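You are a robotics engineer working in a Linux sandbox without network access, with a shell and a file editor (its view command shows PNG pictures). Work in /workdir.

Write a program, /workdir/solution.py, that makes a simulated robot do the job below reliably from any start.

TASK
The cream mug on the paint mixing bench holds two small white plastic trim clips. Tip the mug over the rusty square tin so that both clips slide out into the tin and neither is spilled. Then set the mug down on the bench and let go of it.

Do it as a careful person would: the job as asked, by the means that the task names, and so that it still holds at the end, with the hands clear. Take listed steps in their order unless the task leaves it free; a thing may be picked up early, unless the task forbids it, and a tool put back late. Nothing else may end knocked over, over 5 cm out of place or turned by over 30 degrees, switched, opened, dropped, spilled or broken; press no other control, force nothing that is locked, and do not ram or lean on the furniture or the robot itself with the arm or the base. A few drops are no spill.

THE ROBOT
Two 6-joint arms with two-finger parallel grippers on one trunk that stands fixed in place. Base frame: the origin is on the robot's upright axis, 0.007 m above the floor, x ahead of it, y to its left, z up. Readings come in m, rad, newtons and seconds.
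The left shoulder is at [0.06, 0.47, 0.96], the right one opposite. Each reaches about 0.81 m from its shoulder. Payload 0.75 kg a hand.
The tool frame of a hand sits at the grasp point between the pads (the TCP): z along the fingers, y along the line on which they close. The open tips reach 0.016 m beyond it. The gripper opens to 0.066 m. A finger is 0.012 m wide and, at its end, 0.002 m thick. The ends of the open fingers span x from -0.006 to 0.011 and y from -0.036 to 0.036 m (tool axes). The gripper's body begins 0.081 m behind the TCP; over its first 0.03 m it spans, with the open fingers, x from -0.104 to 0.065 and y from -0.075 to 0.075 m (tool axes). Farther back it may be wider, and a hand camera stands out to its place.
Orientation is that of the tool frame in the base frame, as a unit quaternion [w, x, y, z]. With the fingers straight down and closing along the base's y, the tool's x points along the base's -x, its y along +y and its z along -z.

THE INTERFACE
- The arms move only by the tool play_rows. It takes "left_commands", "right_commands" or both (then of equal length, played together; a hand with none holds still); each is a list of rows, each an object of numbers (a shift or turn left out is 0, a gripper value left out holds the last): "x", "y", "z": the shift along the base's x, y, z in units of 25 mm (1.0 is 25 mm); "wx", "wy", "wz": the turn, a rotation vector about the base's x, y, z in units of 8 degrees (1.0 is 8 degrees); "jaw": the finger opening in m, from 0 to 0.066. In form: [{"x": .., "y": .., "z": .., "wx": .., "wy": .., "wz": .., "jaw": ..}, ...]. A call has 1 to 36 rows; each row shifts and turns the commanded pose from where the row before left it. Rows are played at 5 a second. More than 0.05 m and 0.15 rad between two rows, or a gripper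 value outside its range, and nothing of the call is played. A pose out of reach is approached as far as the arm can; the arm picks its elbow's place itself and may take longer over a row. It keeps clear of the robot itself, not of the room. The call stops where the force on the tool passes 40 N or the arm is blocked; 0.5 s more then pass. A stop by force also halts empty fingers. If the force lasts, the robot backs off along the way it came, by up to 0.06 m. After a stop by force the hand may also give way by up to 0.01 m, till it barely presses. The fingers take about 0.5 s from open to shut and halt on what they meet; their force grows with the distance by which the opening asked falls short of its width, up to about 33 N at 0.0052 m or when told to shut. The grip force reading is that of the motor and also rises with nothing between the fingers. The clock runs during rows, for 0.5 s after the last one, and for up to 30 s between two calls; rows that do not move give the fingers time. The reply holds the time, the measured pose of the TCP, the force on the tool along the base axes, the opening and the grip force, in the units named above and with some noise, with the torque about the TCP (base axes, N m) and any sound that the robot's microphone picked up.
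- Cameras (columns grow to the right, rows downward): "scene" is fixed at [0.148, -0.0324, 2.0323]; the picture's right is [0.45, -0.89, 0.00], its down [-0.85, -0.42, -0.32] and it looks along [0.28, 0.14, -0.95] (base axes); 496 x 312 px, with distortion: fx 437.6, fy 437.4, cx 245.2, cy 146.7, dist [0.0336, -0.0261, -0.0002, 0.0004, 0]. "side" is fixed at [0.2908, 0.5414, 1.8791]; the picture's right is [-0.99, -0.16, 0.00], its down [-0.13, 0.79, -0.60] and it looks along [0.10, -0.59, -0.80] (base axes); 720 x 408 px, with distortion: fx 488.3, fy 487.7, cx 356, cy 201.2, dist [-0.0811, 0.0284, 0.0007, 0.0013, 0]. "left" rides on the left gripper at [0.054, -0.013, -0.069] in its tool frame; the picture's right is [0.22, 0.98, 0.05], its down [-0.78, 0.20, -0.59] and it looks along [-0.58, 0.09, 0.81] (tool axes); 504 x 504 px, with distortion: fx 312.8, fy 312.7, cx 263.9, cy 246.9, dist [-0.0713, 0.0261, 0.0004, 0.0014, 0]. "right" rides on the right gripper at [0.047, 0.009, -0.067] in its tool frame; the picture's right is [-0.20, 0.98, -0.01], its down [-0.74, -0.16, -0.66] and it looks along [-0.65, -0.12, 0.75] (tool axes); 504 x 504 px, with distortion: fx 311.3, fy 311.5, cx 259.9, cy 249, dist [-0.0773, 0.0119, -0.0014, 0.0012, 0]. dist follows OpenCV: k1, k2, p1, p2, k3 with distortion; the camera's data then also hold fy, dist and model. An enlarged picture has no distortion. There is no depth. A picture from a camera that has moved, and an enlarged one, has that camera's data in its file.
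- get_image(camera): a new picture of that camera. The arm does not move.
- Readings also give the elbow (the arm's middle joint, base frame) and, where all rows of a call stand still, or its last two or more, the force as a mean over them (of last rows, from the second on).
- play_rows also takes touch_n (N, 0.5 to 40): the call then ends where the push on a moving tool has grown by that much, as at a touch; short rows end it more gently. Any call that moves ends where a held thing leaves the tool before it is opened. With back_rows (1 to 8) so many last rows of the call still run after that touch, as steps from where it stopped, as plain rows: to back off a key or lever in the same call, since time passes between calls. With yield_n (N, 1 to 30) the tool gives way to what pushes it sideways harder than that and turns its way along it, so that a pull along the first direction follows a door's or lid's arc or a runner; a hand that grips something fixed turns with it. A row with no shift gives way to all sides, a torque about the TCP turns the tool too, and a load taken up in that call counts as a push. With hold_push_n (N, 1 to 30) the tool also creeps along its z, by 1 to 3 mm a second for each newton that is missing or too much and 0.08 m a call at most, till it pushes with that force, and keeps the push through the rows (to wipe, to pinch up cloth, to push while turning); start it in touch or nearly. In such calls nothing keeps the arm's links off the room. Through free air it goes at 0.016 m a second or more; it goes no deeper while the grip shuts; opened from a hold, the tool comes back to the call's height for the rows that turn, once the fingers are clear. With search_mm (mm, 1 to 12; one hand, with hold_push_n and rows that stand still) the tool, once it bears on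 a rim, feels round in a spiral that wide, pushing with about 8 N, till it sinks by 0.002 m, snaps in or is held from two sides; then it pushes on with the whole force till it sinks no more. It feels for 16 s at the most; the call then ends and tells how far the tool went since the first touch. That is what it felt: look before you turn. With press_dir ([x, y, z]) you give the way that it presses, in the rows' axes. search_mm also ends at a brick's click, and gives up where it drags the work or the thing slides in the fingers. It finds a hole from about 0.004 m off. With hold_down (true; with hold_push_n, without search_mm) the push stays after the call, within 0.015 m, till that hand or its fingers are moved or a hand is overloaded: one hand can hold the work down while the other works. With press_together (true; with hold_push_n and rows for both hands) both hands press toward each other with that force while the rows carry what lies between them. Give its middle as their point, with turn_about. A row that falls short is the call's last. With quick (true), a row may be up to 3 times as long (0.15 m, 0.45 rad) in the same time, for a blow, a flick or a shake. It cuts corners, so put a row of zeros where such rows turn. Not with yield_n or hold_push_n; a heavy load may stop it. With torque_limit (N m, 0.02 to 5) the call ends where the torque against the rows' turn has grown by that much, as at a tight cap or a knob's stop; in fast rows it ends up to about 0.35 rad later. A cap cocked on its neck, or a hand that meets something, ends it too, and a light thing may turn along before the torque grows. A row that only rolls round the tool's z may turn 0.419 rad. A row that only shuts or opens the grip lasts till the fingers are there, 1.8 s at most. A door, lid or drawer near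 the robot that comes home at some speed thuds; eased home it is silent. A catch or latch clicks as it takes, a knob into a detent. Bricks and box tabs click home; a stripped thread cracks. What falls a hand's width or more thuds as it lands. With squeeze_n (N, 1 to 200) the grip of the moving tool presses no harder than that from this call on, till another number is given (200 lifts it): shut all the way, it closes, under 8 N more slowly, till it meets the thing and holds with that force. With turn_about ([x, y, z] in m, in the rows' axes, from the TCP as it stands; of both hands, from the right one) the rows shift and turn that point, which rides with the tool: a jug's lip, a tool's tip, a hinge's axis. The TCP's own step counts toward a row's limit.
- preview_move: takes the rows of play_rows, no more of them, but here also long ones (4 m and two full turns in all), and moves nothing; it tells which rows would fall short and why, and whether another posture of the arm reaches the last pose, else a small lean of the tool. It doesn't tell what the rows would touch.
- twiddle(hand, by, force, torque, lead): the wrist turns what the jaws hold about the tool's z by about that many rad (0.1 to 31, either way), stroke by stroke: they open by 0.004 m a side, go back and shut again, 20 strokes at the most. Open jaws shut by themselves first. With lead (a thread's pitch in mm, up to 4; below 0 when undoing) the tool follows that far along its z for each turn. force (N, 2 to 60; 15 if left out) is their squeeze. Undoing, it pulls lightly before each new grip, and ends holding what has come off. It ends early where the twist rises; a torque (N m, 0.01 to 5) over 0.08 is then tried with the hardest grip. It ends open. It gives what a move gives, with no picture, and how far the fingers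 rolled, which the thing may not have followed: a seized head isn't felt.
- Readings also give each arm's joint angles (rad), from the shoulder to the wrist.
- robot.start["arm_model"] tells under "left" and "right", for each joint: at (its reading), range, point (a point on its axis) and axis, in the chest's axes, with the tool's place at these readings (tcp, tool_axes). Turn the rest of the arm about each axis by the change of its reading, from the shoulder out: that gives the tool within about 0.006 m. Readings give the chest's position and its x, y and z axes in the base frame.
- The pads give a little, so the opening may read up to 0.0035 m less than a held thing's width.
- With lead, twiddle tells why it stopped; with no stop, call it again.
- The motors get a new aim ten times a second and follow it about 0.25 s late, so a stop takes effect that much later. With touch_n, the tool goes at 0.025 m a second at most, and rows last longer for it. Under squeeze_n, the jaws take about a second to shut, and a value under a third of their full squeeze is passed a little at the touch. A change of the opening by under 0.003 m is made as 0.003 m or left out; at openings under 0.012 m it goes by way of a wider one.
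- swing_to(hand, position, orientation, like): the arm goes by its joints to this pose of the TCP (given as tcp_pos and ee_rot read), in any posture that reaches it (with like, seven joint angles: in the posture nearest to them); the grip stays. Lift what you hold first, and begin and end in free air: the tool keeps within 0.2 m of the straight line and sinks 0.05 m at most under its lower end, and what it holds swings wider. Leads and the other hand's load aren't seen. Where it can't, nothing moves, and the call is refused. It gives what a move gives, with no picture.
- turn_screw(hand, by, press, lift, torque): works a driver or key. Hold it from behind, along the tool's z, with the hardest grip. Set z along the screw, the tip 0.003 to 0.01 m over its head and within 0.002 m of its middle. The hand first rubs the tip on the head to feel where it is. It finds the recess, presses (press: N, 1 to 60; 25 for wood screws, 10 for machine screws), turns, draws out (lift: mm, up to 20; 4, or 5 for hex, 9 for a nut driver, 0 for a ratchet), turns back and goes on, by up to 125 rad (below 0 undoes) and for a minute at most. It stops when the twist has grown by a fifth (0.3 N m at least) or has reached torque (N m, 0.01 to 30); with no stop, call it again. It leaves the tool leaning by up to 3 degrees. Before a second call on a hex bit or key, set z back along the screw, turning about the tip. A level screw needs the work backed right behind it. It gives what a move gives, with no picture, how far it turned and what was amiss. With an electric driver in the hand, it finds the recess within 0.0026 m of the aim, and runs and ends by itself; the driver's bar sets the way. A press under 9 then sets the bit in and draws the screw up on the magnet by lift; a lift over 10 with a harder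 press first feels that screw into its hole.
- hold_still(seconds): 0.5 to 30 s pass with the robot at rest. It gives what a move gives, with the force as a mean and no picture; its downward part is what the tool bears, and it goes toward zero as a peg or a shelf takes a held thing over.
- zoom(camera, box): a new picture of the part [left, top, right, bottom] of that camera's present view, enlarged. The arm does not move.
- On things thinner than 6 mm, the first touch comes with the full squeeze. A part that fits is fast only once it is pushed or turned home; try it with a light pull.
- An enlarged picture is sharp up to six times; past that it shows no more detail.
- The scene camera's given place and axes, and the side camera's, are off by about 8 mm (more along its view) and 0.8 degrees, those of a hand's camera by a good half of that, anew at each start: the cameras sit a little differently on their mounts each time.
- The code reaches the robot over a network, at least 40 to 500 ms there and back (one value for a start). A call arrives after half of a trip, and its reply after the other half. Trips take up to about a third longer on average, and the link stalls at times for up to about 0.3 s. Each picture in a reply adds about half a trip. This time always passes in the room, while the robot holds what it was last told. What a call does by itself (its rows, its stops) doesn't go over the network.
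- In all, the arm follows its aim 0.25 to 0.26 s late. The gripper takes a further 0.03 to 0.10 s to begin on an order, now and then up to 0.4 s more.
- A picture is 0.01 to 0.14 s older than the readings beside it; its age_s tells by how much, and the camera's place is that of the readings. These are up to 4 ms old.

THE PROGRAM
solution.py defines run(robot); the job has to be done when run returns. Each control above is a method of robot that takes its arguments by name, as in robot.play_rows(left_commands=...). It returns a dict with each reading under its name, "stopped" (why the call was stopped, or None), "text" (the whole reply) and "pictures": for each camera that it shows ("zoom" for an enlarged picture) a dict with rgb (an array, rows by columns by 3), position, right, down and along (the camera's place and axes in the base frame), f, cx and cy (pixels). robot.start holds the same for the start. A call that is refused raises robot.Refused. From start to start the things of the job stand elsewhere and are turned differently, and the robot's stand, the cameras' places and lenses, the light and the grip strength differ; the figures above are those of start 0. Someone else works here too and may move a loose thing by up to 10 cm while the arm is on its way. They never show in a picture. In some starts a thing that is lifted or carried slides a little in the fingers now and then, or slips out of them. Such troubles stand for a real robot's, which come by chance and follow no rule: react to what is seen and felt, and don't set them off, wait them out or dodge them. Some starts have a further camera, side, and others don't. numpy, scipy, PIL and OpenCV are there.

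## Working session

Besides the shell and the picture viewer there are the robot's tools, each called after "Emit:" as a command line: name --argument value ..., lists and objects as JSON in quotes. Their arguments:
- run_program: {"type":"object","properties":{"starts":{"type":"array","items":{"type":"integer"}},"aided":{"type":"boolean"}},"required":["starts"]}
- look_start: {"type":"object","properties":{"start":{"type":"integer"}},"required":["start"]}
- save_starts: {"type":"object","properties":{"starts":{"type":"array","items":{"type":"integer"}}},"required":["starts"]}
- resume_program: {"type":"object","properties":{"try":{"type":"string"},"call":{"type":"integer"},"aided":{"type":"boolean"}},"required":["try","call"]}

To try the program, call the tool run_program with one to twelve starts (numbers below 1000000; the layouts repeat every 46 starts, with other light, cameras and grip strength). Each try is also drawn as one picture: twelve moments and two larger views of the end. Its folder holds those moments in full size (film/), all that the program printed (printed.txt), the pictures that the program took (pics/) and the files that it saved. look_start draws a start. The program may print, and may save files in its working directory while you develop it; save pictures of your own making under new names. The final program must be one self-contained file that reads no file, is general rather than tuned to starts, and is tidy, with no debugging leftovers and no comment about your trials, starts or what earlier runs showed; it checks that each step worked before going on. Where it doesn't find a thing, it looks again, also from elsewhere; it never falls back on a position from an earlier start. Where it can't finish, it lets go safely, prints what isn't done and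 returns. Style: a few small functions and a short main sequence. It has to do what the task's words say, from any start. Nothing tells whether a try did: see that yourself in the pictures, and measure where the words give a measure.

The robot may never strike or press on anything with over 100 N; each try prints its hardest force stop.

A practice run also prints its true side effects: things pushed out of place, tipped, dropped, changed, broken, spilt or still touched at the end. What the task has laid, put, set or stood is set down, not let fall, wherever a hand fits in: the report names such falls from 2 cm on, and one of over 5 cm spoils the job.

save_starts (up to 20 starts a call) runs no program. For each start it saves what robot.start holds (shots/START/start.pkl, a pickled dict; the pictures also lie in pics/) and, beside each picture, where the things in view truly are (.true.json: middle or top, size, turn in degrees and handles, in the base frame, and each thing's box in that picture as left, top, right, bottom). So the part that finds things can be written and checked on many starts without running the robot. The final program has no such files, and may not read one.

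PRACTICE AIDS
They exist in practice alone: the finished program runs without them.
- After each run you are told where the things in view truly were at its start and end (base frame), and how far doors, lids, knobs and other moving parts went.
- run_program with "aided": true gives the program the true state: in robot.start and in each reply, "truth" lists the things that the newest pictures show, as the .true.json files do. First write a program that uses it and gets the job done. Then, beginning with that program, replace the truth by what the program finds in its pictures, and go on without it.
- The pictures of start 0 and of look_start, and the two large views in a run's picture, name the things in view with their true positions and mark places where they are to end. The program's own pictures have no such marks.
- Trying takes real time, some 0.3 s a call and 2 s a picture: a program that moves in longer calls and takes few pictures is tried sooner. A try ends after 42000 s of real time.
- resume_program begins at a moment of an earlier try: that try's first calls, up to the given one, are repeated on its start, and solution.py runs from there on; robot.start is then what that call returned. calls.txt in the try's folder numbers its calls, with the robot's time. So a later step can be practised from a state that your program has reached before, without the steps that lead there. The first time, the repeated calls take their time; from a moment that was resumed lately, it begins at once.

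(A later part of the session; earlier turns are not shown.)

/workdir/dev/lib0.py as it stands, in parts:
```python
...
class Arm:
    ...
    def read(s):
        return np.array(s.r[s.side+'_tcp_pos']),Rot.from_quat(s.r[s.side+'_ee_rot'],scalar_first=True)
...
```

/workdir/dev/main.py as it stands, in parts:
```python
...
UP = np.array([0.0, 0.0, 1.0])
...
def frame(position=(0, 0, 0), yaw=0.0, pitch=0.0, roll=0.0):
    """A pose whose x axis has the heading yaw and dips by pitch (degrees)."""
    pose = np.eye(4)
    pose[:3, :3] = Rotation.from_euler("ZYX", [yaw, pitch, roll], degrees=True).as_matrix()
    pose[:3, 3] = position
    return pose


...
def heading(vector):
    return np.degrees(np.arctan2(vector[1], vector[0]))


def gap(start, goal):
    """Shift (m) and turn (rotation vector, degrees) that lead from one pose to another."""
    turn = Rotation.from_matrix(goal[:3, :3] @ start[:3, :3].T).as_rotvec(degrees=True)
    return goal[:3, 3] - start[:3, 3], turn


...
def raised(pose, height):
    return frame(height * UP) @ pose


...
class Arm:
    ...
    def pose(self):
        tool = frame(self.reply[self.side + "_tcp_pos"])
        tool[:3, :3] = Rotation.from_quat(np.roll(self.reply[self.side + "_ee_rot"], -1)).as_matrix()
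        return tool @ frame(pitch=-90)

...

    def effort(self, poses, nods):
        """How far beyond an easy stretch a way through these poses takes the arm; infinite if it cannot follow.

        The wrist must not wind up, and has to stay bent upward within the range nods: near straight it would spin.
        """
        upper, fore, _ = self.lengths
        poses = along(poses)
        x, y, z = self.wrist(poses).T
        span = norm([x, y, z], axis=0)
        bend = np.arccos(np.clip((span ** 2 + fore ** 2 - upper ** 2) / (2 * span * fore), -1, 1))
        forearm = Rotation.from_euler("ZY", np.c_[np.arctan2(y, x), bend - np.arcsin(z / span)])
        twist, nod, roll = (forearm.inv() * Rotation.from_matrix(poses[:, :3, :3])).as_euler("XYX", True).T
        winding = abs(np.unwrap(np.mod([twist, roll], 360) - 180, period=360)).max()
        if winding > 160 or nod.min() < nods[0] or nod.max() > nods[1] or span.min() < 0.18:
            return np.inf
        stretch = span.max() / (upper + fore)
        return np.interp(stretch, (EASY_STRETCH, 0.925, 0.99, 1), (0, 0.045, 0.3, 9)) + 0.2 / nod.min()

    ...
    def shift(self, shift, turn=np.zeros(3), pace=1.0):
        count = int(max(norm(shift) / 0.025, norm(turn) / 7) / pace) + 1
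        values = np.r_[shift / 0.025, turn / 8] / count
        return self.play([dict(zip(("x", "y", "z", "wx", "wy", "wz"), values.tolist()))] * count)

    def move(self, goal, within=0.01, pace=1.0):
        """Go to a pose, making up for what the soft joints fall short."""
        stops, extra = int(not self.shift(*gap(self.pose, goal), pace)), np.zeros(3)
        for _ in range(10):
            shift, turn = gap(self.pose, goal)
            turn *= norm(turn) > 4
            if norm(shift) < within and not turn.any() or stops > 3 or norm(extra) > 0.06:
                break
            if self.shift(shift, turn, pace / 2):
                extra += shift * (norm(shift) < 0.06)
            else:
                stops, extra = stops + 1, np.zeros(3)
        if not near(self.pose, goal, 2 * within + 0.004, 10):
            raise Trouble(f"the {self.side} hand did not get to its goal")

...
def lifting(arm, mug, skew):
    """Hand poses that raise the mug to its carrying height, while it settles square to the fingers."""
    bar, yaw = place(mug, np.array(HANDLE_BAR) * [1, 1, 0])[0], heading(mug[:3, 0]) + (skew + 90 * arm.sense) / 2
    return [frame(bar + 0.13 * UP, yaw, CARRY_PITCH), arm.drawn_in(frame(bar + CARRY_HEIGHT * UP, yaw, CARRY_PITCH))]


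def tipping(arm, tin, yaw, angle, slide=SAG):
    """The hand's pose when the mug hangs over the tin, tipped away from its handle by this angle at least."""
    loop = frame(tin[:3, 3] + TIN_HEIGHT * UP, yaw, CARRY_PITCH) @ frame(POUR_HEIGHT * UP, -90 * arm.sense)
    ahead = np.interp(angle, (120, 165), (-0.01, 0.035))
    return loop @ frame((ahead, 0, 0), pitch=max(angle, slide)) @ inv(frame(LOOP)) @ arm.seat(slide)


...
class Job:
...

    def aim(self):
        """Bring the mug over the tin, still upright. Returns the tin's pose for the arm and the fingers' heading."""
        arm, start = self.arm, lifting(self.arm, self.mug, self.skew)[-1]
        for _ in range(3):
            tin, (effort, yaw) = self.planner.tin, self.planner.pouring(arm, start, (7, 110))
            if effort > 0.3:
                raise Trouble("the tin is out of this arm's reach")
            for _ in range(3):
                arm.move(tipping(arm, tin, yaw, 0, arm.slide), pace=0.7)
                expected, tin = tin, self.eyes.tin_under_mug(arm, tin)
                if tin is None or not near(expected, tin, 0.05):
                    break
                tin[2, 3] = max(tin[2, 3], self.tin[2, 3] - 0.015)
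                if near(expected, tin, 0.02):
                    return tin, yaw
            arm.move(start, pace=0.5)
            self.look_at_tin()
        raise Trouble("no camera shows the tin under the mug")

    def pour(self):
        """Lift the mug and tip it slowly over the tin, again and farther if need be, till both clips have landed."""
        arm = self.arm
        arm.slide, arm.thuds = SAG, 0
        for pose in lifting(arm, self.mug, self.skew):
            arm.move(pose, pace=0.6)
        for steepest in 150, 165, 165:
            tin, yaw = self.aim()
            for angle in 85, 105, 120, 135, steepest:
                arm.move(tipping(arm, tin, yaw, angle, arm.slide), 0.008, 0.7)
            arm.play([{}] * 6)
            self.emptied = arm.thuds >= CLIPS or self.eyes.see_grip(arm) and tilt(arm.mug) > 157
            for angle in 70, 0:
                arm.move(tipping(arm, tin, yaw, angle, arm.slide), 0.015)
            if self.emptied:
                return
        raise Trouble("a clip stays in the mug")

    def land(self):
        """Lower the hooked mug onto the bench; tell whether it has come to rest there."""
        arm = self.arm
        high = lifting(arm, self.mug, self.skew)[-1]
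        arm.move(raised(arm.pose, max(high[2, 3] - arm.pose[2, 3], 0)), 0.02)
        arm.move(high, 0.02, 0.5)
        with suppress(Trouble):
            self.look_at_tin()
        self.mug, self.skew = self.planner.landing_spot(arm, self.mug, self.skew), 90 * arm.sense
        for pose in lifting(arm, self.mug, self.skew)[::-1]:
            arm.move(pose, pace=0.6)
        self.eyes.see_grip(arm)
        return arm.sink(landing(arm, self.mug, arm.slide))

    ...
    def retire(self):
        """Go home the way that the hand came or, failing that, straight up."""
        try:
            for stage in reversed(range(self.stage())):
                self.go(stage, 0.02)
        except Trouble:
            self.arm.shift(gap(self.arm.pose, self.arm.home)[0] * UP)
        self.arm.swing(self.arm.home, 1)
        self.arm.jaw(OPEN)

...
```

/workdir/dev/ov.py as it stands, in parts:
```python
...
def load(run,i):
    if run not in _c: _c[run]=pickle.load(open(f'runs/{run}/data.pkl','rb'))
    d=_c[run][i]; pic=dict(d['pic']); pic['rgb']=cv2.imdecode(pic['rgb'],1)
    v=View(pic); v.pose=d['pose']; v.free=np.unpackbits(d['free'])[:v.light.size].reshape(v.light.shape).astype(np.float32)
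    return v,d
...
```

```bash
cd /workdir && for s in 62 154 16; do echo == $s; grep -v "^  fit" runs/026_start$s/log.txt | awk '/aim/{f=1} f{print}' | cut -c1-220 | awk '/let_go/{exit} {print}' | head -42; done
```

```text
== 62
54.5 r aim 10 512.0 81.8 1165.7 42.8 -6.6 -2.6 w 7.8/23 F 22 e0.038 j41,-17,-44 ([0.541, 0.034, 1.146], 124.0, 21) 
55.8 r aim 3 516.1 88.2 1143.4 43.0 -6.6 -2.8 w 7.8/23 F 22 e0.037 j36,-18,-39 ([0.545, 0.041, 1.123], 124.0, 21) 
  SEEN 0.46 T16 hand -64.2 0.2 55.4 101.2 4.4 -13.9
  SEEN 0.57 T22 hand -82.4 -1.3 46.6 99.4 10.6 -16.4
63.7 r pour 15 533.6 84.1 1157.3 37.8 -5.4 68.8 w 7.8/24 F 24 e0.083 j62,-18,7 ([0.53, 0.076, 1.104], 84.0, 84) 
65.4 r pour 5 534.5 83.9 1155.7 39.2 -6.9 90.1 w 7.8/23 F 8 e0.068 j51,-18,39 ([0.52, 0.09, 1.106], -39.0, 105) 
  LIP T105 -8,6,26
66.9 r pour 4 540.8 78.5 1144.1 38.8 -5.5 104.7 w 7.8/23 F 19 e0.055 j51,-18,54 ([0.518, 0.093, 1.101], -42.0, 119)  heard: thud, thud
68.1 r pour 2 542.0 78.1 1138.3 38.7 -3.9 104.3 w 7.8/24 F 12 e0.056 j55,-17,49 ([0.519, 0.091, 1.095], -39.0, 119) 
69.4 r pour 3 540.9 75.8 1155.7 38.5 -3.7 104.2 w 7.8/23 F 11 e0.074 j65,-15,39 ([0.518, 0.089, 1.113], -39.0, 118) 
  LIP T118 -27,1,28
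71.0 r pour 4 550.3 62.4 1163.4 37.9 -6.6 120.1 w 7.8/23 F 30 e0.054 j50,-17,69 ([0.522, 0.085, 1.13], -45.0, 135) 
  LIP T135 -41,9,44
72.7 r pour 4 565.1 43.5 1155.0 37.2 -6.1 135.3 w 7.8/23 F 29 e0.044 j43,-17,92 ([0.532, 0.07, 1.133], -46.0, 149) 
  LIP T149 -42,-1,52
74.6 r pour 6 565.1 43.5 1154.5 37.2 -6.1 135.3 w 7.8/22 F 30 e0.044 j43,-17,93 ([0.532, 0.07, 1.133], -46.0, 149) 
77.9 r pour 12 525.6 84.3 1168.6 44.7 -4.7 55.7 w 7.8/23 F 8 einf j45,-10,10 ([0.531, 0.066, 1.117], 118.0, 71) 
79.0 r pour 2 523.2 85.0 1173.6 41.0 -8.2 54.9 w 7.8/23 F 13 e0.056 j47,-17,7 ([0.53, 0.068, 1.121], 124.0, 71) 
80.2 r pour 2 526.5 89.3 1158.0 41.0 -8.8 55.0 w 7.8/23 F 4 e0.055 j42,-19,13 ([0.534, 0.073, 1.106], 126.0, 72) 
82.5 r pour 8 523.9 93.8 1136.7 43.0 -5.5 0.6 w 7.7/23 F 2 e0.051 j40,-16,-39 ([0.552, 0.047, 1.114], 124.0, 22) 
83.5 r land 1 523.8 94.1 1133.9 43.0 -4.7 0.4 w 7.7/23 F 24 e0.051 j42,-16,-41 ([0.552, 0.047, 1.112], 124.0, 21) 
85.0 r land 14 530.7 75.8 1087.1 47.3 -0.7 1.2 w 7.8/23 F 26 e0.017 j10,-16,-9 ([0.561, 0.029, 1.066], 127.0, 19) STOP stopped in row 4 (right hand): the force on the tool passed its limit 
90.9 r land 26 542.3 -71.1 1120.6 67.6 -3.8 2.2 w 7.5/23 F 24 e0.004 j-63,-46,60 ([0.586, -0.105, 1.101], 149.0, 22) 
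92.4 r land 4 536.6 -77.1 1141.7 68.1 -4.0 2.4 w 7.5/23 F 18 e0.004 j-66,-45,63 ([0.58, -0.11, 1.122], 150.0, 22) 
95.9 r land 6 585.3 -144.9 1143.9 58.0 -5.1 -0.3 w 7.5/23 F 23 e0.005 j-62,-44,57 ([0.624, -0.186, 1.126], 140.0, 20) 
98.4 r land 9 576.6 -151.2 1044.7 57.3 -6.7 -1.6 w 7.5/23 F 4 e0.004 j-47,-55,35 ([0.616, -0.193, 1.027], 139.0, 20) 
100.1 r land 5 581.4 -147.6 1008.4 57.2 -6.0 -0.9 w 7.1/23 F 15 e0.004 j-45,-57,32 ([0.619, -0.191, 0.989], 137.0, 21) 
  SEEN 0.59 T20 hand -64.4 -9.1 50.1 100.6 6.2 -17.2
  SEEN 0.52 T25 hand -80.6 -2.8 48.5 100.9 10.8 -19.9
103.5 r sink 5 590.1 -133.6 991.6 60.0 5.9 -9.1 w 7.1/23 F 14 e0.004 j-61,-46,37 ([0.629, -0.179, 0.982], 137.0, 9) 
104.8 r sink 3 595.3 -127.0 985.4 60.0 11.1 -13.7 w 7.1/23 F 19 e0.005 j-69,-41,41 ([0.635, -0.172, 0.982], 138.0, 7) 
106.1 r sink 2 598.9 -121.8 972.8 60.3 14.6 -15.7 w 7.1/22 F 16 e0.005 j-75,-38,44 ([0.639, -0.166, 0.972], 138.0, 9) 
107.0 r sink 1 599.4 -120.2 961.7 60.2 16.5 -16.8 w 7.1/23 F 18 e0.005 j-77,-37,44 ([0.64, -0.165, 0.962], 138.0, 11) 
107.9 r sink 1 600.1 -119.5 951.8 59.8 17.0 -17.2 w 7.1/23 F 16 e0.005 j-76,-37,43 ([0.64, -0.164, 0.953], 138.0, 12) 
108.8 r sink 1 600.9 -119.4 946.6 59.8 17.0 -17.2 w 7.1/22 F 17 e0.005 j-75,-37,42 ([0.641, -0.164, 0.948], 138.0, 12) 
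109.8 r sink 1 601.6 -118.8 941.6 59.7 17.2 -17.2 w 7.1/23 F 18 e0.005 j-74,-37,41 ([0.641, -0.163, 0.943], 138.0, 12) 
110.8 r sink 1 602.6 -118.2 938.2 59.8 17.4 -17.5 w 7.1/22 F 19 e0.005 j-75,-37,41 ([0.643, -0.163, 0.939], 138.0, 12) 
111.7 r sink 1 603.2 -117.9 937.5 59.7 17.2 -17.9 w 7.1/22 F 4 e0.005 j-74,-37,40 ([0.643, -0.163, 0.939], 138.0, 12) 
112.6 r sink 1 603.4 -118.0 936.9 59.6 16.8 -18.4 w 7.1/23 F 5 e0.005 j-73,-37,39 ([0.644, -0.162, 0.939], 138.0, 11) 
114.9 r jaw 8 602.4 -116.5 936.9 59.7 16.6 -18.6 w 23.5/0 F 4 e0.005 j-72,-37,38 ([0.648, -0.163, 0.934], 133.0, 0) 
== 154
39.5 r aim 10 515.5 89.9 1159.5 43.0 -6.5 -2.9 w 7.3/20 F 23 e0.049 j43,-16,-46 ([0.548, 0.042, 1.144], 132.0, 10) 
40.7 r aim 3 521.9 92.5 1143.5 43.1 -7.0 -2.4 w 7.5/20 F 3 e0.048 j37,-18,-39 ([0.554, 0.045, 1.128], 132.0, 11) 
  SEEN 0.56 T11 hand -68.1 0.4 57.3 95.9 -4.4 -13.1
  SEEN 0.45 T13 hand -92.0 11.5 49.4 92.7 4.2 -8.4
47.2 l cameras 12 298.9 470.8 1159.5 -59.1 35.0 0.2 w 66.0/0 F 6 einf j55,102,-94 ([0.554, 0.045, 1.128], 132.0, 11) 
  SEEN 0.51 T14 hand -81.4 6.3 101.9 112.2 1.1 -14.0
52.7 r pour 16 535.6 80.6 1137.8 38.9 -3.9 71.5 w 7.3/19 F 15 e0.052 j55,-17,17 ([0.535, 0.072, 1.084], 141.0, 80) 
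53.9 r pour 3 537.0 80.8 1144.6 38.6 -3.0 71.6 w 7.3/19 F 9 e0.066 j64,-16,8 ([0.535, 0.071, 1.091], 136.0, 80) 
54.9 r pour 2 533.7 83.7 1154.5 40.6 -6.8 73.5 w 7.3/19 F 29 e0.058 j46,-17,27 ([0.534, 0.077, 1.1], 161.0, 82) 
56.5 r pour 5 539.2 74.2 1153.4 38.5 -6.4 92.6 w 7.3/19 F 29 e0.052 j50,-18,43 ([0.529, 0.081, 1.102], -77.0, 100) 
  LIP T100 5,6,23
58.1 r pour 4 540.4 67.8 1159.3 37.9 -6.3 108.6 w 7.3/20 F 26 e0.049 j51,-18,57 ([0.522, 0.085, 1.115], -62.0, 116)  heard: thud
  LIP T116 -22,5,30
59.5 r pour 4 555.1 52.7 1155.4 37.4 -6.3 123.1 w 7.3/20 F 28 e0.044 j46,-18,77 ([0.53, 0.077, 1.12], -59.0, 131)  heard: thud
  LIP T131 -29,8,34
60.9 r pour 4 567.6 39.0 1152.0 37.1 -5.9 138.5 w 7.3/19 F 29 e0.040 j41,-17,98 ([0.537, 0.068, 1.129], -56.0, 146) 
  LIP T146 -37,0,47
62.7 r pour 6 567.5 39.0 1152.0 37.1 -5.9 138.5 w 7.3/19 F 27 e0.040 j41,-17,98 ([0.537, 0.068, 1.129], -56.0, 146) 
65.8 r pour 12 530.0 78.9 1156.6 44.9 -3.3 59.3 w 7.3/19 F 10 einf j39,-10,20 ([0.537, 0.061, 1.105], 139.0, 67) 
66.8 r pour 2 524.5 78.5 1174.7 41.3 -8.4 57.8 w 7.3/19 F 18 e0.050 j43,-17,14 ([0.536, 0.062, 1.123], 145.0, 66) 
67.8 r pour 2 527.4 83.1 1161.7 41.4 -8.8 58.0 w 7.3/19 F 23 e0.050 j39,-19,19 ([0.539, 0.067, 1.109], 147.0, 66) 
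70.2 r pour 9 526.2 89.2 1143.4 44.1 -5.8 0.7 w 7.3/19 F 3 e0.051 j34,-15,-33 ([0.559, 0.043, 1.125], 133.0, 12) 
71.0 r land 1 526.1 89.3 1143.1 44.3 -5.8 0.5 w 7.3/20 F 3 e0.050 j33,-15,-33 ([0.559, 0.043, 1.125], 133.0, 11) 
72.3 r land 14 536.2 67.1 1089.0 48.1 -1.0 1.2 w 7.3/19 F 24 e0.013 j2,-16,-1 ([0.572, 0.022, 1.072], 138.0, 9) STOP stopped in row 4 (right hand): the force on the tool passed its limit 
77.9 r land 25 543.8 -70.7 1119.4 68.2 -3.8 2.8 w 7.3/19 F 25 e0.004 j-64,-46,61 ([0.591, -0.102, 1.103], 159.0, 13) 
79.3 r land 4 534.5 -74.6 1142.2 68.8 -3.9 2.7 w 7.3/19 F 21 e0.004 j-67,-46,64 ([0.581, -0.105, 1.126], 160.0, 13) 
81.8 r land 3 552.9 -74.4 1139.7 58.4 -4.7 -0.6 w 7.3/20 F 22 e0.006 j-53,-36,49 ([0.595, -0.113, 1.125], 149.0, 9) 
84.2 r land 9 543.7 -76.5 1044.8 57.8 -6.7 -1.4 w 7.3/19 F 5 e0.004 j-36,-49,28 ([0.587, -0.116, 1.03], 149.0, 9) 
85.8 r land 5 548.5 -72.8 1009.7 57.9 -6.1 -0.7 w 7.0/19 F 16 e0.004 j-35,-52,26 ([0.59, -0.115, 0.993], 147.0, 11) 
  SEEN 0.51 T7 hand -78.0 1.6 57.4 88.8 -7.0 -7.5
  SEEN 0.34 T12 hand -88.1 15.2 48.9 90.2 -3.2 -12.2
88.7 r sink 4 558.7 -58.6 995.4 60.2 5.4 -4.8 w 7.0/19 F 18 e0.005 j-51,-39,36 ([0.6, -0.102, 0.985], 148.0, 15) 
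89.7 r sink 2 564.3 -52.5 985.9 60.2 11.5 -7.2 w 7.0/19 F 20 e0.006 j-62,-33,44 ([0.606, -0.095, 0.98], 148.0, 20) 
90.7 r sink 2 567.2 -48.0 974.0 60.6 14.9 -8.2 w 7.0/19 F 20 e0.007 j-69,-30,49 ([0.61, -0.09, 0.969], 149.0, 23) 
91.5 r sink 1 567.8 -46.2 961.3 60.7 16.3 -8.9 w 7.0/19 F 20 e0.007 j-70,-30,50 ([0.61, -0.088, 0.957], 150.0, 24) 
92.2 r sink 1 568.0 -43.9 953.2 60.7 17.2 -8.9 w 7.2/18 F 19 e0.007 j-70,-29,50 ([0.61, -0.086, 0.949], 150.0, 25) 
93.1 r sink 1 568.9 -43.9 949.1 60.2 17.4 -9.0 w 7.2/19 F 18 e0.007 j-69,-29,49 ([0.611, -0.086, 0.945], 149.0, 25) 
93.9 r sink 1 569.8 -43.8 947.1 60.1 17.3 -9.4 w 7.2/19 F 18 e0.007 j-69,-29,48 ([0.612, -0.086, 0.944], 149.0, 25) 
94.7 r sink 1 570.0 -43.8 946.7 60.0 17.0 -9.9 w 7.2/19 F 18 e0.007 j-68,-29,46 ([0.612, -0.086, 0.944], 149.0, 25) 
95.5 r sink 1 570.1 -42.5 945.8 60.0 16.6 -10.2 w 7.0/19 F 12 e0.007 j-67,-29,45 ([0.612, -0.085, 0.943], 149.0, 24) 
97.7 r jaw 8 568.8 -41.1 944.4 60.2 16.6 -9.9 w 24.3/0 F 11 e0.007 j-67,-29,45 ([0.612, -0.093, 0.94], 137.0, 9) 
== 16
43.6 r aim 10 515.4 90.6 1169.7 42.8 -6.7 -3.7 w 7.3/21 F 22 e0.055 j47,-15,-51 ([0.546, 0.042, 1.155], 132.0, 10) 
44.9 r aim 3 521.3 97.4 1147.1 42.7 -6.7 -3.1 w 7.3/22 F 18 e0.056 j42,-17,-45 ([0.552, 0.049, 1.132], 131.0, 10) 
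  SEEN 0.49 T10 hand -81.0 10.3 51.4 89.9 1.9 -8.6
  SEEN 0.39 T12 hand -76.5 6.7 54.0 96.7 4.2 -7.2
53.0 r pour 17 538.4 81.6 1131.7 38.6 -3.0 75.6 w 7.3/22 F 29 e0.054 j57,-17,19 ([0.534, 0.074, 1.078], 141.0, 83) 
54.6 r pour 4 533.4 74.3 1166.2 40.1 -6.8 77.5 w 7.3/22 F 25 e0.052 j48,-17,30 ([0.531, 0.07, 1.112], 178.0, 85) 
56.2 r pour 4 535.4 68.4 1163.8 39.1 -6.5 97.0 w 7.3/21 F 30 e0.046 j49,-17,48 ([0.521, 0.077, 1.114], -70.0, 105) 
  LIP T105 3,-2,34
57.7 r pour 4 540.4 62.9 1162.3 37.7 -6.1 112.1 w 7.3/21 F 19 e0.045 j51,-18,61 ([0.519, 0.08, 1.12], -61.0, 120)  heard: thud
  LIP T120 -20,-1,35
59.2 r pour 4 552.5 48.8 1163.0 37.6 -6.6 127.5 w 7.3/22 F 27 e0.040 j45,-17,83 ([0.524, 0.073, 1.131], -58.0, 135)  heard: thud
  LIP T135 -31,1,45
60.7 r pour 4 565.6 32.7 1158.7 37.1 -5.8 142.4 w 7.3/22 F 28 e0.034 j40,-16,102 ([0.533, 0.061, 1.139], -55.0, 150) 
  LIP T150 -35,-8,58
62.7 r pour 6 565.6 32.6 1158.7 37.1 -5.8 142.4 w 7.3/22 F 28 e0.034 j40,-16,102 ([0.533, 0.061, 1.139], -55.0, 150) 
65.8 r pour 12 528.3 72.4 1165.4 44.8 -3.4 63.1 w 7.3/22 F 9 einf j39,-9,24 ([0.532, 0.056, 1.113], 140.0, 71) 
66.9 r pour 2 522.7 72.7 1183.5 41.8 -8.0 61.8 w 7.3/21 F 21 e0.046 j42,-16,19 ([0.53, 0.058, 1.13], 148.0, 70) 
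68.0 r pour 2 525.2 78.0 1170.6 41.8 -9.0 62.0 w 7.3/22 F 6 e0.045 j37,-18,24 ([0.534, 0.064, 1.117], 151.0, 70) 
70.5 r pour 9 524.8 82.3 1146.1 43.6 -5.6 0.5 w 7.3/21 F 2 e0.041 j35,-16,-34 ([0.556, 0.035, 1.128], 133.0, 11) 
71.4 r land 1 524.8 82.6 1145.3 43.6 -5.5 0.4 w 7.3/22 F 2 e0.042 j35,-15,-34 ([0.556, 0.035, 1.128], 133.0, 11) 
74.8 r land 13 541.9 -72.7 1113.1 68.7 -3.1 1.6 w 7.3/22 F 24 e0.004 j-65,-47,59 ([0.589, -0.106, 1.099], 157.0, 11) 
76.5 r land 5 533.6 -77.1 1136.3 69.1 -2.8 2.0 w 7.3/22 F 13 e0.004 j-68,-46,64 ([0.58, -0.11, 1.122], 158.0, 11) 
79.4 r land 3 554.1 -73.6 1145.0 58.9 -4.9 -0.7 w 7.3/22 F 19 e0.006 j-55,-36,51 ([0.596, -0.114, 1.131], 147.0, 10) 
81.9 r land 9 544.1 -77.0 1045.1 58.1 -7.0 -1.5 w 7.3/22 F 4 e0.004 j-37,-50,28 ([0.587, -0.119, 1.031], 147.0, 11) 
83.7 r land 5 549.6 -73.3 1007.9 58.2 -6.3 -1.1 w 7.3/22 F 17 e0.004 j-36,-52,26 ([0.592, -0.115, 0.994], 147.0, 10) 
  SEEN 0.51 T10 hand -83.1 13.9 52.1 91.0 1.7 -6.8
  SEEN 0.37 T10 hand -79.0 11.1 52.9 93.7 0.6 -8.5
87.2 r sink 4 559.8 -59.7 991.7 60.0 5.3 -3.9 w 7.3/21 F 16 e0.005 j-50,-39,36 ([0.603, -0.102, 0.983], 148.0, 5) 
88.3 r sink 2 563.7 -52.0 985.1 60.4 11.4 -5.3 w 7.3/22 F 19 e0.006 j-61,-33,45 ([0.606, -0.094, 0.979], 148.0, 10) 
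89.5 r sink 2 566.6 -48.9 973.0 60.9 14.5 -6.4 w 7.3/22 F 20 e0.006 j-68,-31,50 ([0.609, -0.091, 0.968], 149.0, 13) 
90.4 r sink 1 567.1 -46.4 960.8 60.7 16.5 -6.6 w 7.3/22 F 20 e0.007 j-70,-30,52 ([0.61, -0.089, 0.957], 149.0, 15) 
91.4 r sink 1 568.6 -45.2 953.0 60.7 17.3 -6.7 w 7.3/21 F 18 e0.007 j-71,-29,52 ([0.611, -0.087, 0.949], 149.0, 16) 
92.3 r sink 1 568.5 -44.1 949.4 60.6 17.3 -7.1 w 7.3/21 F 14 e0.007 j-70,-29,51 ([0.611, -0.086, 0.946], 149.0, 16) 
93.2 r sink 1 569.1 -43.7 944.7 60.5 17.6 -7.2 w 7.3/21 F 19 e0.007 j-69,-29,50 ([0.612, -0.086, 0.941], 149.0, 16) 
94.2 r sink 1 569.7 -43.4 944.3 60.4 17.3 -7.5 w 7.3/22 F 15 e0.007 j-69,-29,49 ([0.612, -0.086, 0.941], 149.0, 15) 
95.1 r sink 1 569.9 -43.0 943.5 60.3 17.0 -8.1 w 7.3/21 F 18 e0.007 j-68,-29,48 ([0.613, -0.086, 0.941], 149.0, 15) 
97.4 r jaw 8 568.7 -41.4 942.2 60.8 16.9 -7.9 w 23.8/0 F 18 e0.007 j-68,-30,48 ([0.613, -0.087, 0.937], 132.0, 4) 
```

View /workdir/runs/026_start62/film.png

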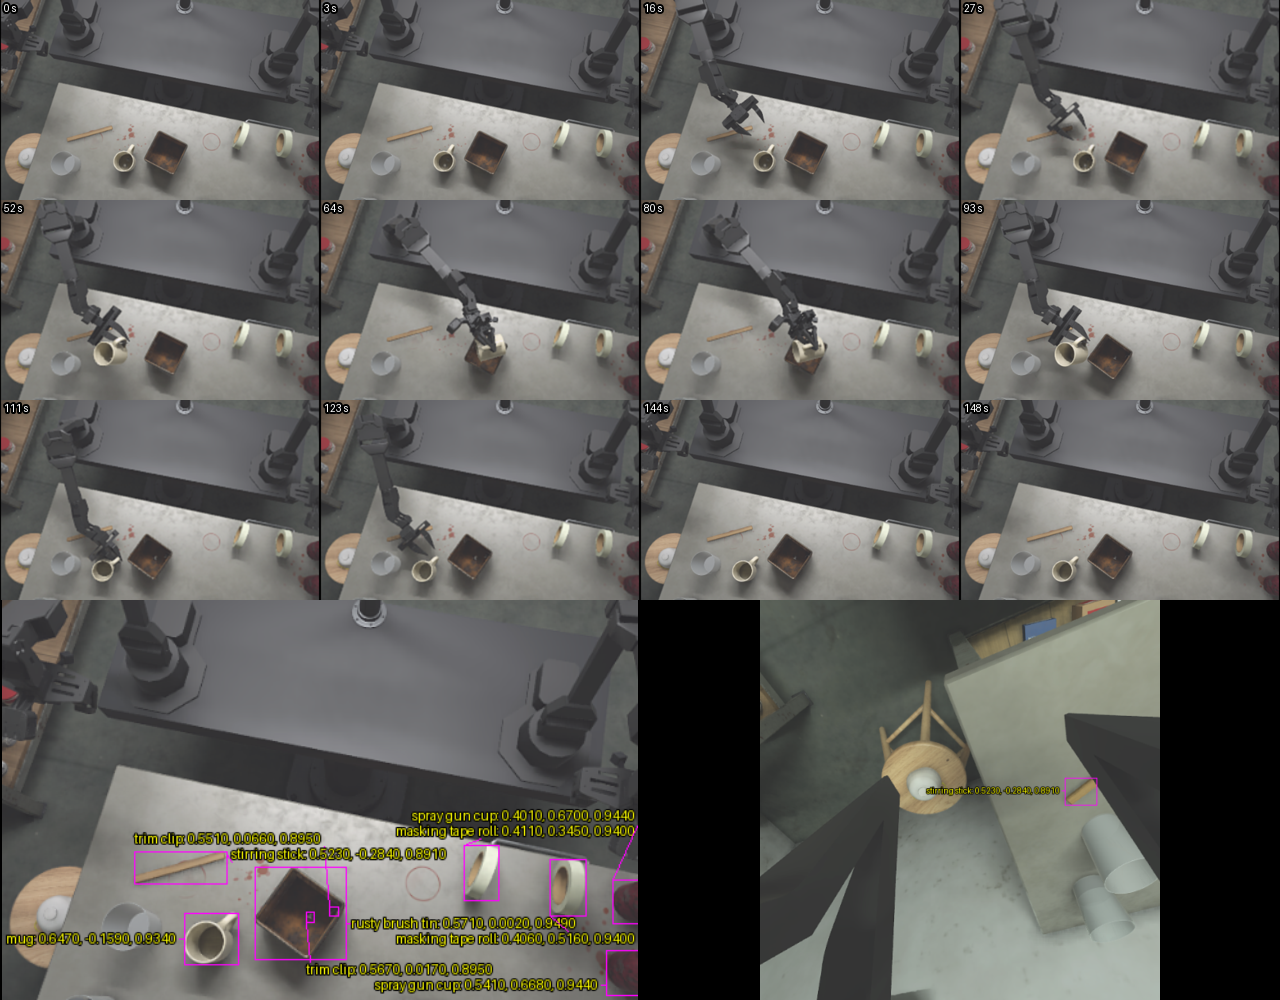

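```bash
cd /workdir && python3 - <<'E'
s=open('dev/main.py').read()
def rep(a,b):
    global s
    assert s.count(a)==1,a
    s=s.replace(a,b)
rep('''    def effort(self, poses, nods):''','''    def cocked(self, pose):
        """The pose with the wrist bent farther up: headroom for the soft arm, which sinks as it draws back."""
        wrist = frame(self.shoulder + self.wrist(pose), heading(pose[:3, 0]))
        return wrist @ frame(pitch=-8) @ inv(wrist) @ pose

    def effort(self, poses, nods):''')
rep('''    def move(self, goal, within=0.01, pace=1.0):
        """Go to a pose, making up for what the soft joints fall short."""
        stops, extra = int(not self.shift(*gap(self.pose, goal), pace)), np.zeros(3)
        for _ in range(10):
''','''    def rise_to(self, goal):
        if goal[2, 3] > self.pose[2, 3] + 0.01:
            self.shift(gap(self.pose, goal)[0] * UP)

    def move(self, goal, within=0.01, pace=1.0):
        """Go to a pose, making up for what the soft joints fall short."""
        stops, extra = int(not self.shift(*gap(self.pose, goal), pace)), np.zeros(3)
        for _ in range(10):
            if self.reply["stopped"]:
                self.rise_to(goal)
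''')
rep('''                arm.move(tipping(arm, tin, yaw, angle, arm.slide), 0.015)
''','''                arm.move(arm.cocked(tipping(arm, tin, yaw, angle, arm.slide)), 0.025)
''')
rep('''        high = lifting(arm, self.mug, self.skew)[-1]
        arm.move(raised(arm.pose, max(high[2, 3] - arm.pose[2, 3], 0)), 0.02)
        arm.move(high, 0.02, 0.5)
        with suppress''','''        self.draw_back()
        with suppress''')
rep('''            arm.move(start, pace=0.5)
''','''            self.draw_back()
''')
rep('''    def aim(self):''','''    def draw_back(self):
        """Carry the mug high over the place where it stood."""
        high = self.arm.cocked(lifting(self.arm, self.mug, self.skew)[-1])
        self.arm.rise_to(high)
        self.arm.move(high, 0.025, 0.7)

    def aim(self):''')
rep('''            self.arm.shift(gap(self.arm.pose, self.arm.home)[0] * UP)
''','''            self.arm.rise_to(self.arm.home)
''')
open('dev/main.py','w').write(s)
E
cat dev/main.py dev/dbg.py > solution.py; python3 - <<'E'
import pickle,glob,numpy as np
s=pickle.load(open(sorted(glob.glob('/workdir/shots/*/start.pkl'))[0],'rb'))
m=s['arm_model']['right']; print(np.degrees(m['range']).round())
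j=np.array([m['point'][1],m['point'][3],m['point'][5],m['tcp']]); print(np.linalg.norm(np.diff(j,axis=0),axis=1))
E
```

```text
[[-175.  175.]
 [-104.   70.]
 [   0.    0.]
 [   2.  178.]
 [-175.  175.]
 [-105.  126.]
 [-175.  175.]]
[0.30583793 0.29997383 0.19970383]
```

Emit:
run_program --starts '[62,154,108,200]' --aided true

```text
start 62: the program ran to its end; ended at 421 s after 270 calls; force stops 8, the hardest at 64 N; side effects: none; picture: runs/027_start62/film.png
truly, at the start (base frame, m): mug middle [0.593, -0.093, 0.934], turned 166.0 degrees; rusty brush tin middle [0.545, 0.06, 0.949], turned 165.0 degrees; trim clip middle [0.597, -0.094, 0.902], turned -104.0 degrees; trim clip middle [0.623, -0.1, 0.902], turned -104.0 degrees; masking tape roll middle [0.406, 0.516, 0.94], turned -77.0 degrees; masking tape roll middle [0.411, 0.345, 0.94], turned -11.0 degrees; spray gun cup middle [0.401, 0.67, 0.944], turned -103.0 degrees; spray gun cup middle [0.541, 0.668, 0.944], turned -104.0 degrees; stirring stick middle [0.523, -0.284, 0.891], turned -62.0 degrees; engine enamel tin middle [0.413, 0.815, 0.936], turned -104.0 degrees
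truly, at the end (base frame, m): mug middle [0.59, -0.166, 0.934], turned 161.0 degrees; rusty brush tin middle [0.543, 0.009, 0.949], turned -170.0 degrees; trim clip middle [0.586, 0.017, 0.895], turned 30.0 degrees; trim clip middle [0.533, -0.035, 0.895], turned -115.0 degrees; masking tape roll middle [0.406, 0.516, 0.94], turned -77.0 degrees; masking tape roll middle [0.411, 0.345, 0.94], turned -11.0 degrees; spray gun cup middle [0.401, 0.67, 0.944], turned -103.0 degrees; spray gun cup middle [0.541, 0.668, 0.944], turned -104.0 degrees; stirring stick middle [0.523, -0.284, 0.891], turned -62.0 degrees; engine enamel tin middle [0.413, 0.815, 0.936], turned -104.0 degrees; mixing cup middle [0.664, -0.322, 0.942], turned -115.0 degrees
truly, parts that move: kitchen scale tare button slides from 0 (shut) to 2 (open) mm: -0 at the start, -0 to -0 on the way, -0 at the end
Trouble: the right hand did not get to its goal
The mug has been emptied over the tin and stands on the bench.

start 154: the program ran to its end; ended at 122 s after 84 calls; force stops 1, the hardest at 40 N; side effects: none; picture: runs/027_start154/film.png
truly, at the start (base frame, m): mug middle [0.593, -0.093, 0.934], turned 166.0 degrees; rusty brush tin middle [0.545, 0.06, 0.949], turned 165.0 degrees; trim clip middle [0.597, -0.094, 0.902], turned -104.0 degrees; trim clip middle [0.623, -0.1, 0.902], turned -104.0 degrees; masking tape roll middle [0.406, 0.516, 0.94], turned -77.0 degrees; masking tape roll middle [0.411, 0.345, 0.94], turned -11.0 degrees; spray gun cup middle [0.401, 0.67, 0.944], turned -103.0 degrees; spray gun cup middle [0.541, 0.668, 0.944], turned -104.0 degrees; stirring stick middle [0.523, -0.284, 0.891], turned -62.0 degrees; engine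 enamel tin middle [0.413, 0.815, 0.936], turned -104.0 degrees
truly, at the end (base frame, m): mug middle [0.614, -0.09, 0.934], turned 149.0 degrees; rusty brush tin middle [0.545, 0.06, 0.949], turned 165.0 degrees; trim clip middle [0.557, 0.096, 0.895], turned -77.0 degrees; trim clip middle [0.519, 0.069, 0.895], turned -153.0 degrees; masking tape roll middle [0.406, 0.516, 0.94], turned -77.0 degrees; masking tape roll middle [0.411, 0.345, 0.94], turned -11.0 degrees; spray gun cup middle [0.401, 0.67, 0.944], turned -103.0 degrees; spray gun cup middle [0.541, 0.668, 0.944], turned -104.0 degrees; stirring stick middle [0.523, -0.284, 0.891], turned -62.0 degrees; engine enamel tin middle [0.413, 0.815, 0.936], turned -104.0 degrees
truly, parts that move: mixing bench right drawer slides from 0 (shut) to 336 (open) mm: 0 at the start, 0 to 0 on the way, 0 at the end; kitchen scale tare button slides from 0 (shut) to 2 (open) mm: -0 at the start, -0 to -0 on the way, -0 at the end
The mug has been emptied over the tin and stands on the bench.

start 108: the program ran to its end; ended at 125 s after 82 calls; force stops 0; side effects: none; picture: runs/027_start108/film.png
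truly, at the start (base frame, m): mug middle [0.593, -0.093, 0.934], turned 166.0 degrees; rusty brush tin middle [0.545, 0.06, 0.949], turned 165.0 degrees; trim clip middle [0.597, -0.094, 0.902], turned -104.0 degrees; trim clip middle [0.623, -0.1, 0.902], turned -104.0 degrees; masking tape roll middle [0.406, 0.516, 0.94], turned -77.0 degrees; masking tape roll middle [0.411, 0.345, 0.94], turned -11.0 degrees; spray gun cup middle [0.401, 0.67, 0.944], turned -103.0 degrees; spray gun cup middle [0.541, 0.668, 0.944], turned -104.0 degrees; stirring stick middle [0.523, -0.284, 0.891], turned -62.0 degrees; engine enamel tin middle [0.413, 0.815, 0.936], turned -104.0 degrees
truly, at the end (base frame, m): mug middle [0.6, -0.136, 0.934], turned 162.0 degrees; rusty brush tin middle [0.545, 0.06, 0.949], turned 165.0 degrees; trim clip middle [0.582, 0.058, 0.897], turned -4.0 degrees; trim clip middle [0.536, 0.08, 0.897], turned -157.0 degrees; masking tape roll middle [0.406, 0.516, 0.94], turned -77.0 degrees; masking tape roll middle [0.411, 0.345, 0.94], turned -11.0 degrees; spray gun cup middle [0.401, 0.67, 0.944], turned -103.0 degrees; spray gun cup middle [0.541, 0.668, 0.944], turned -104.0 degrees; stirring stick middle [0.523, -0.284, 0.891], turned -62.0 degrees; engine enamel tin middle [0.413, 0.815, 0.936], turned -104.0 degrees
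truly, parts that move: mixing bench right drawer slides from 0 (shut) to 336 (open) mm: 0 at the start, 0 to 0 on the way, 0 at the end; kitchen scale tare button slides from 0 (shut) to 2 (open) mm: -0 at the start, -0 to -0 on the way, -0 at the end
The mug has been emptied over the tin and stands on the bench.

start 200: the program ran to its end; ended at 122 s after 84 calls; force stops 0; side effects: none; picture: runs/027_start200/film.png
truly, at the start (base frame, m): mug middle [0.593, -0.093, 0.934], turned 166.0 degrees; rusty brush tin middle [0.545, 0.06, 0.949], turned 165.0 degrees; trim clip middle [0.597, -0.094, 0.902], turned -104.0 degrees; trim clip middle [0.623, -0.1, 0.902], turned -104.0 degrees; masking tape roll middle [0.406, 0.516, 0.94], turned -77.0 degrees; masking tape roll middle [0.411, 0.345, 0.94], turned -11.0 degrees; spray gun cup middle [0.401, 0.67, 0.944], turned -103.0 degrees; spray gun cup middle [0.541, 0.668, 0.944], turned -104.0 degrees; stirring stick middle [0.523, -0.284, 0.891], turned -62.0 degrees; engine enamel tin middle [0.413, 0.815, 0.936], turned -104.0 degrees
truly, at the end (base frame, m): mug middle [0.624, -0.097, 0.934], turned 147.0 degrees; rusty brush tin middle [0.545, 0.06, 0.949], turned 165.0 degrees; trim clip middle [0.572, 0.034, 0.895], turned -36.0 degrees; trim clip middle [0.513, 0.069, 0.895], turned 164.0 degrees; masking tape roll middle [0.406, 0.516, 0.94], turned -77.0 degrees; masking tape roll middle [0.411, 0.345, 0.94], turned -11.0 degrees; spray gun cup middle [0.401, 0.67, 0.944], turned -103.0 degrees; spray gun cup middle [0.541, 0.668, 0.944], turned -104.0 degrees; stirring stick middle [0.523, -0.284, 0.891], turned -62.0 degrees; engine enamel tin middle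 [0.413, 0.815, 0.936], turned -104.0 degrees
truly, parts that move: mixing bench right drawer slides from 0 (shut) to 336 (open) mm: 0 at the start, 0 to 0 on the way, 0 at the end; kitchen scale tare button slides from 0 (shut) to 2 (open) mm: -0 at the start, -0 to -0 on the way, -0 at the end
The mug has been emptied over the tin and stands on the bench.
```

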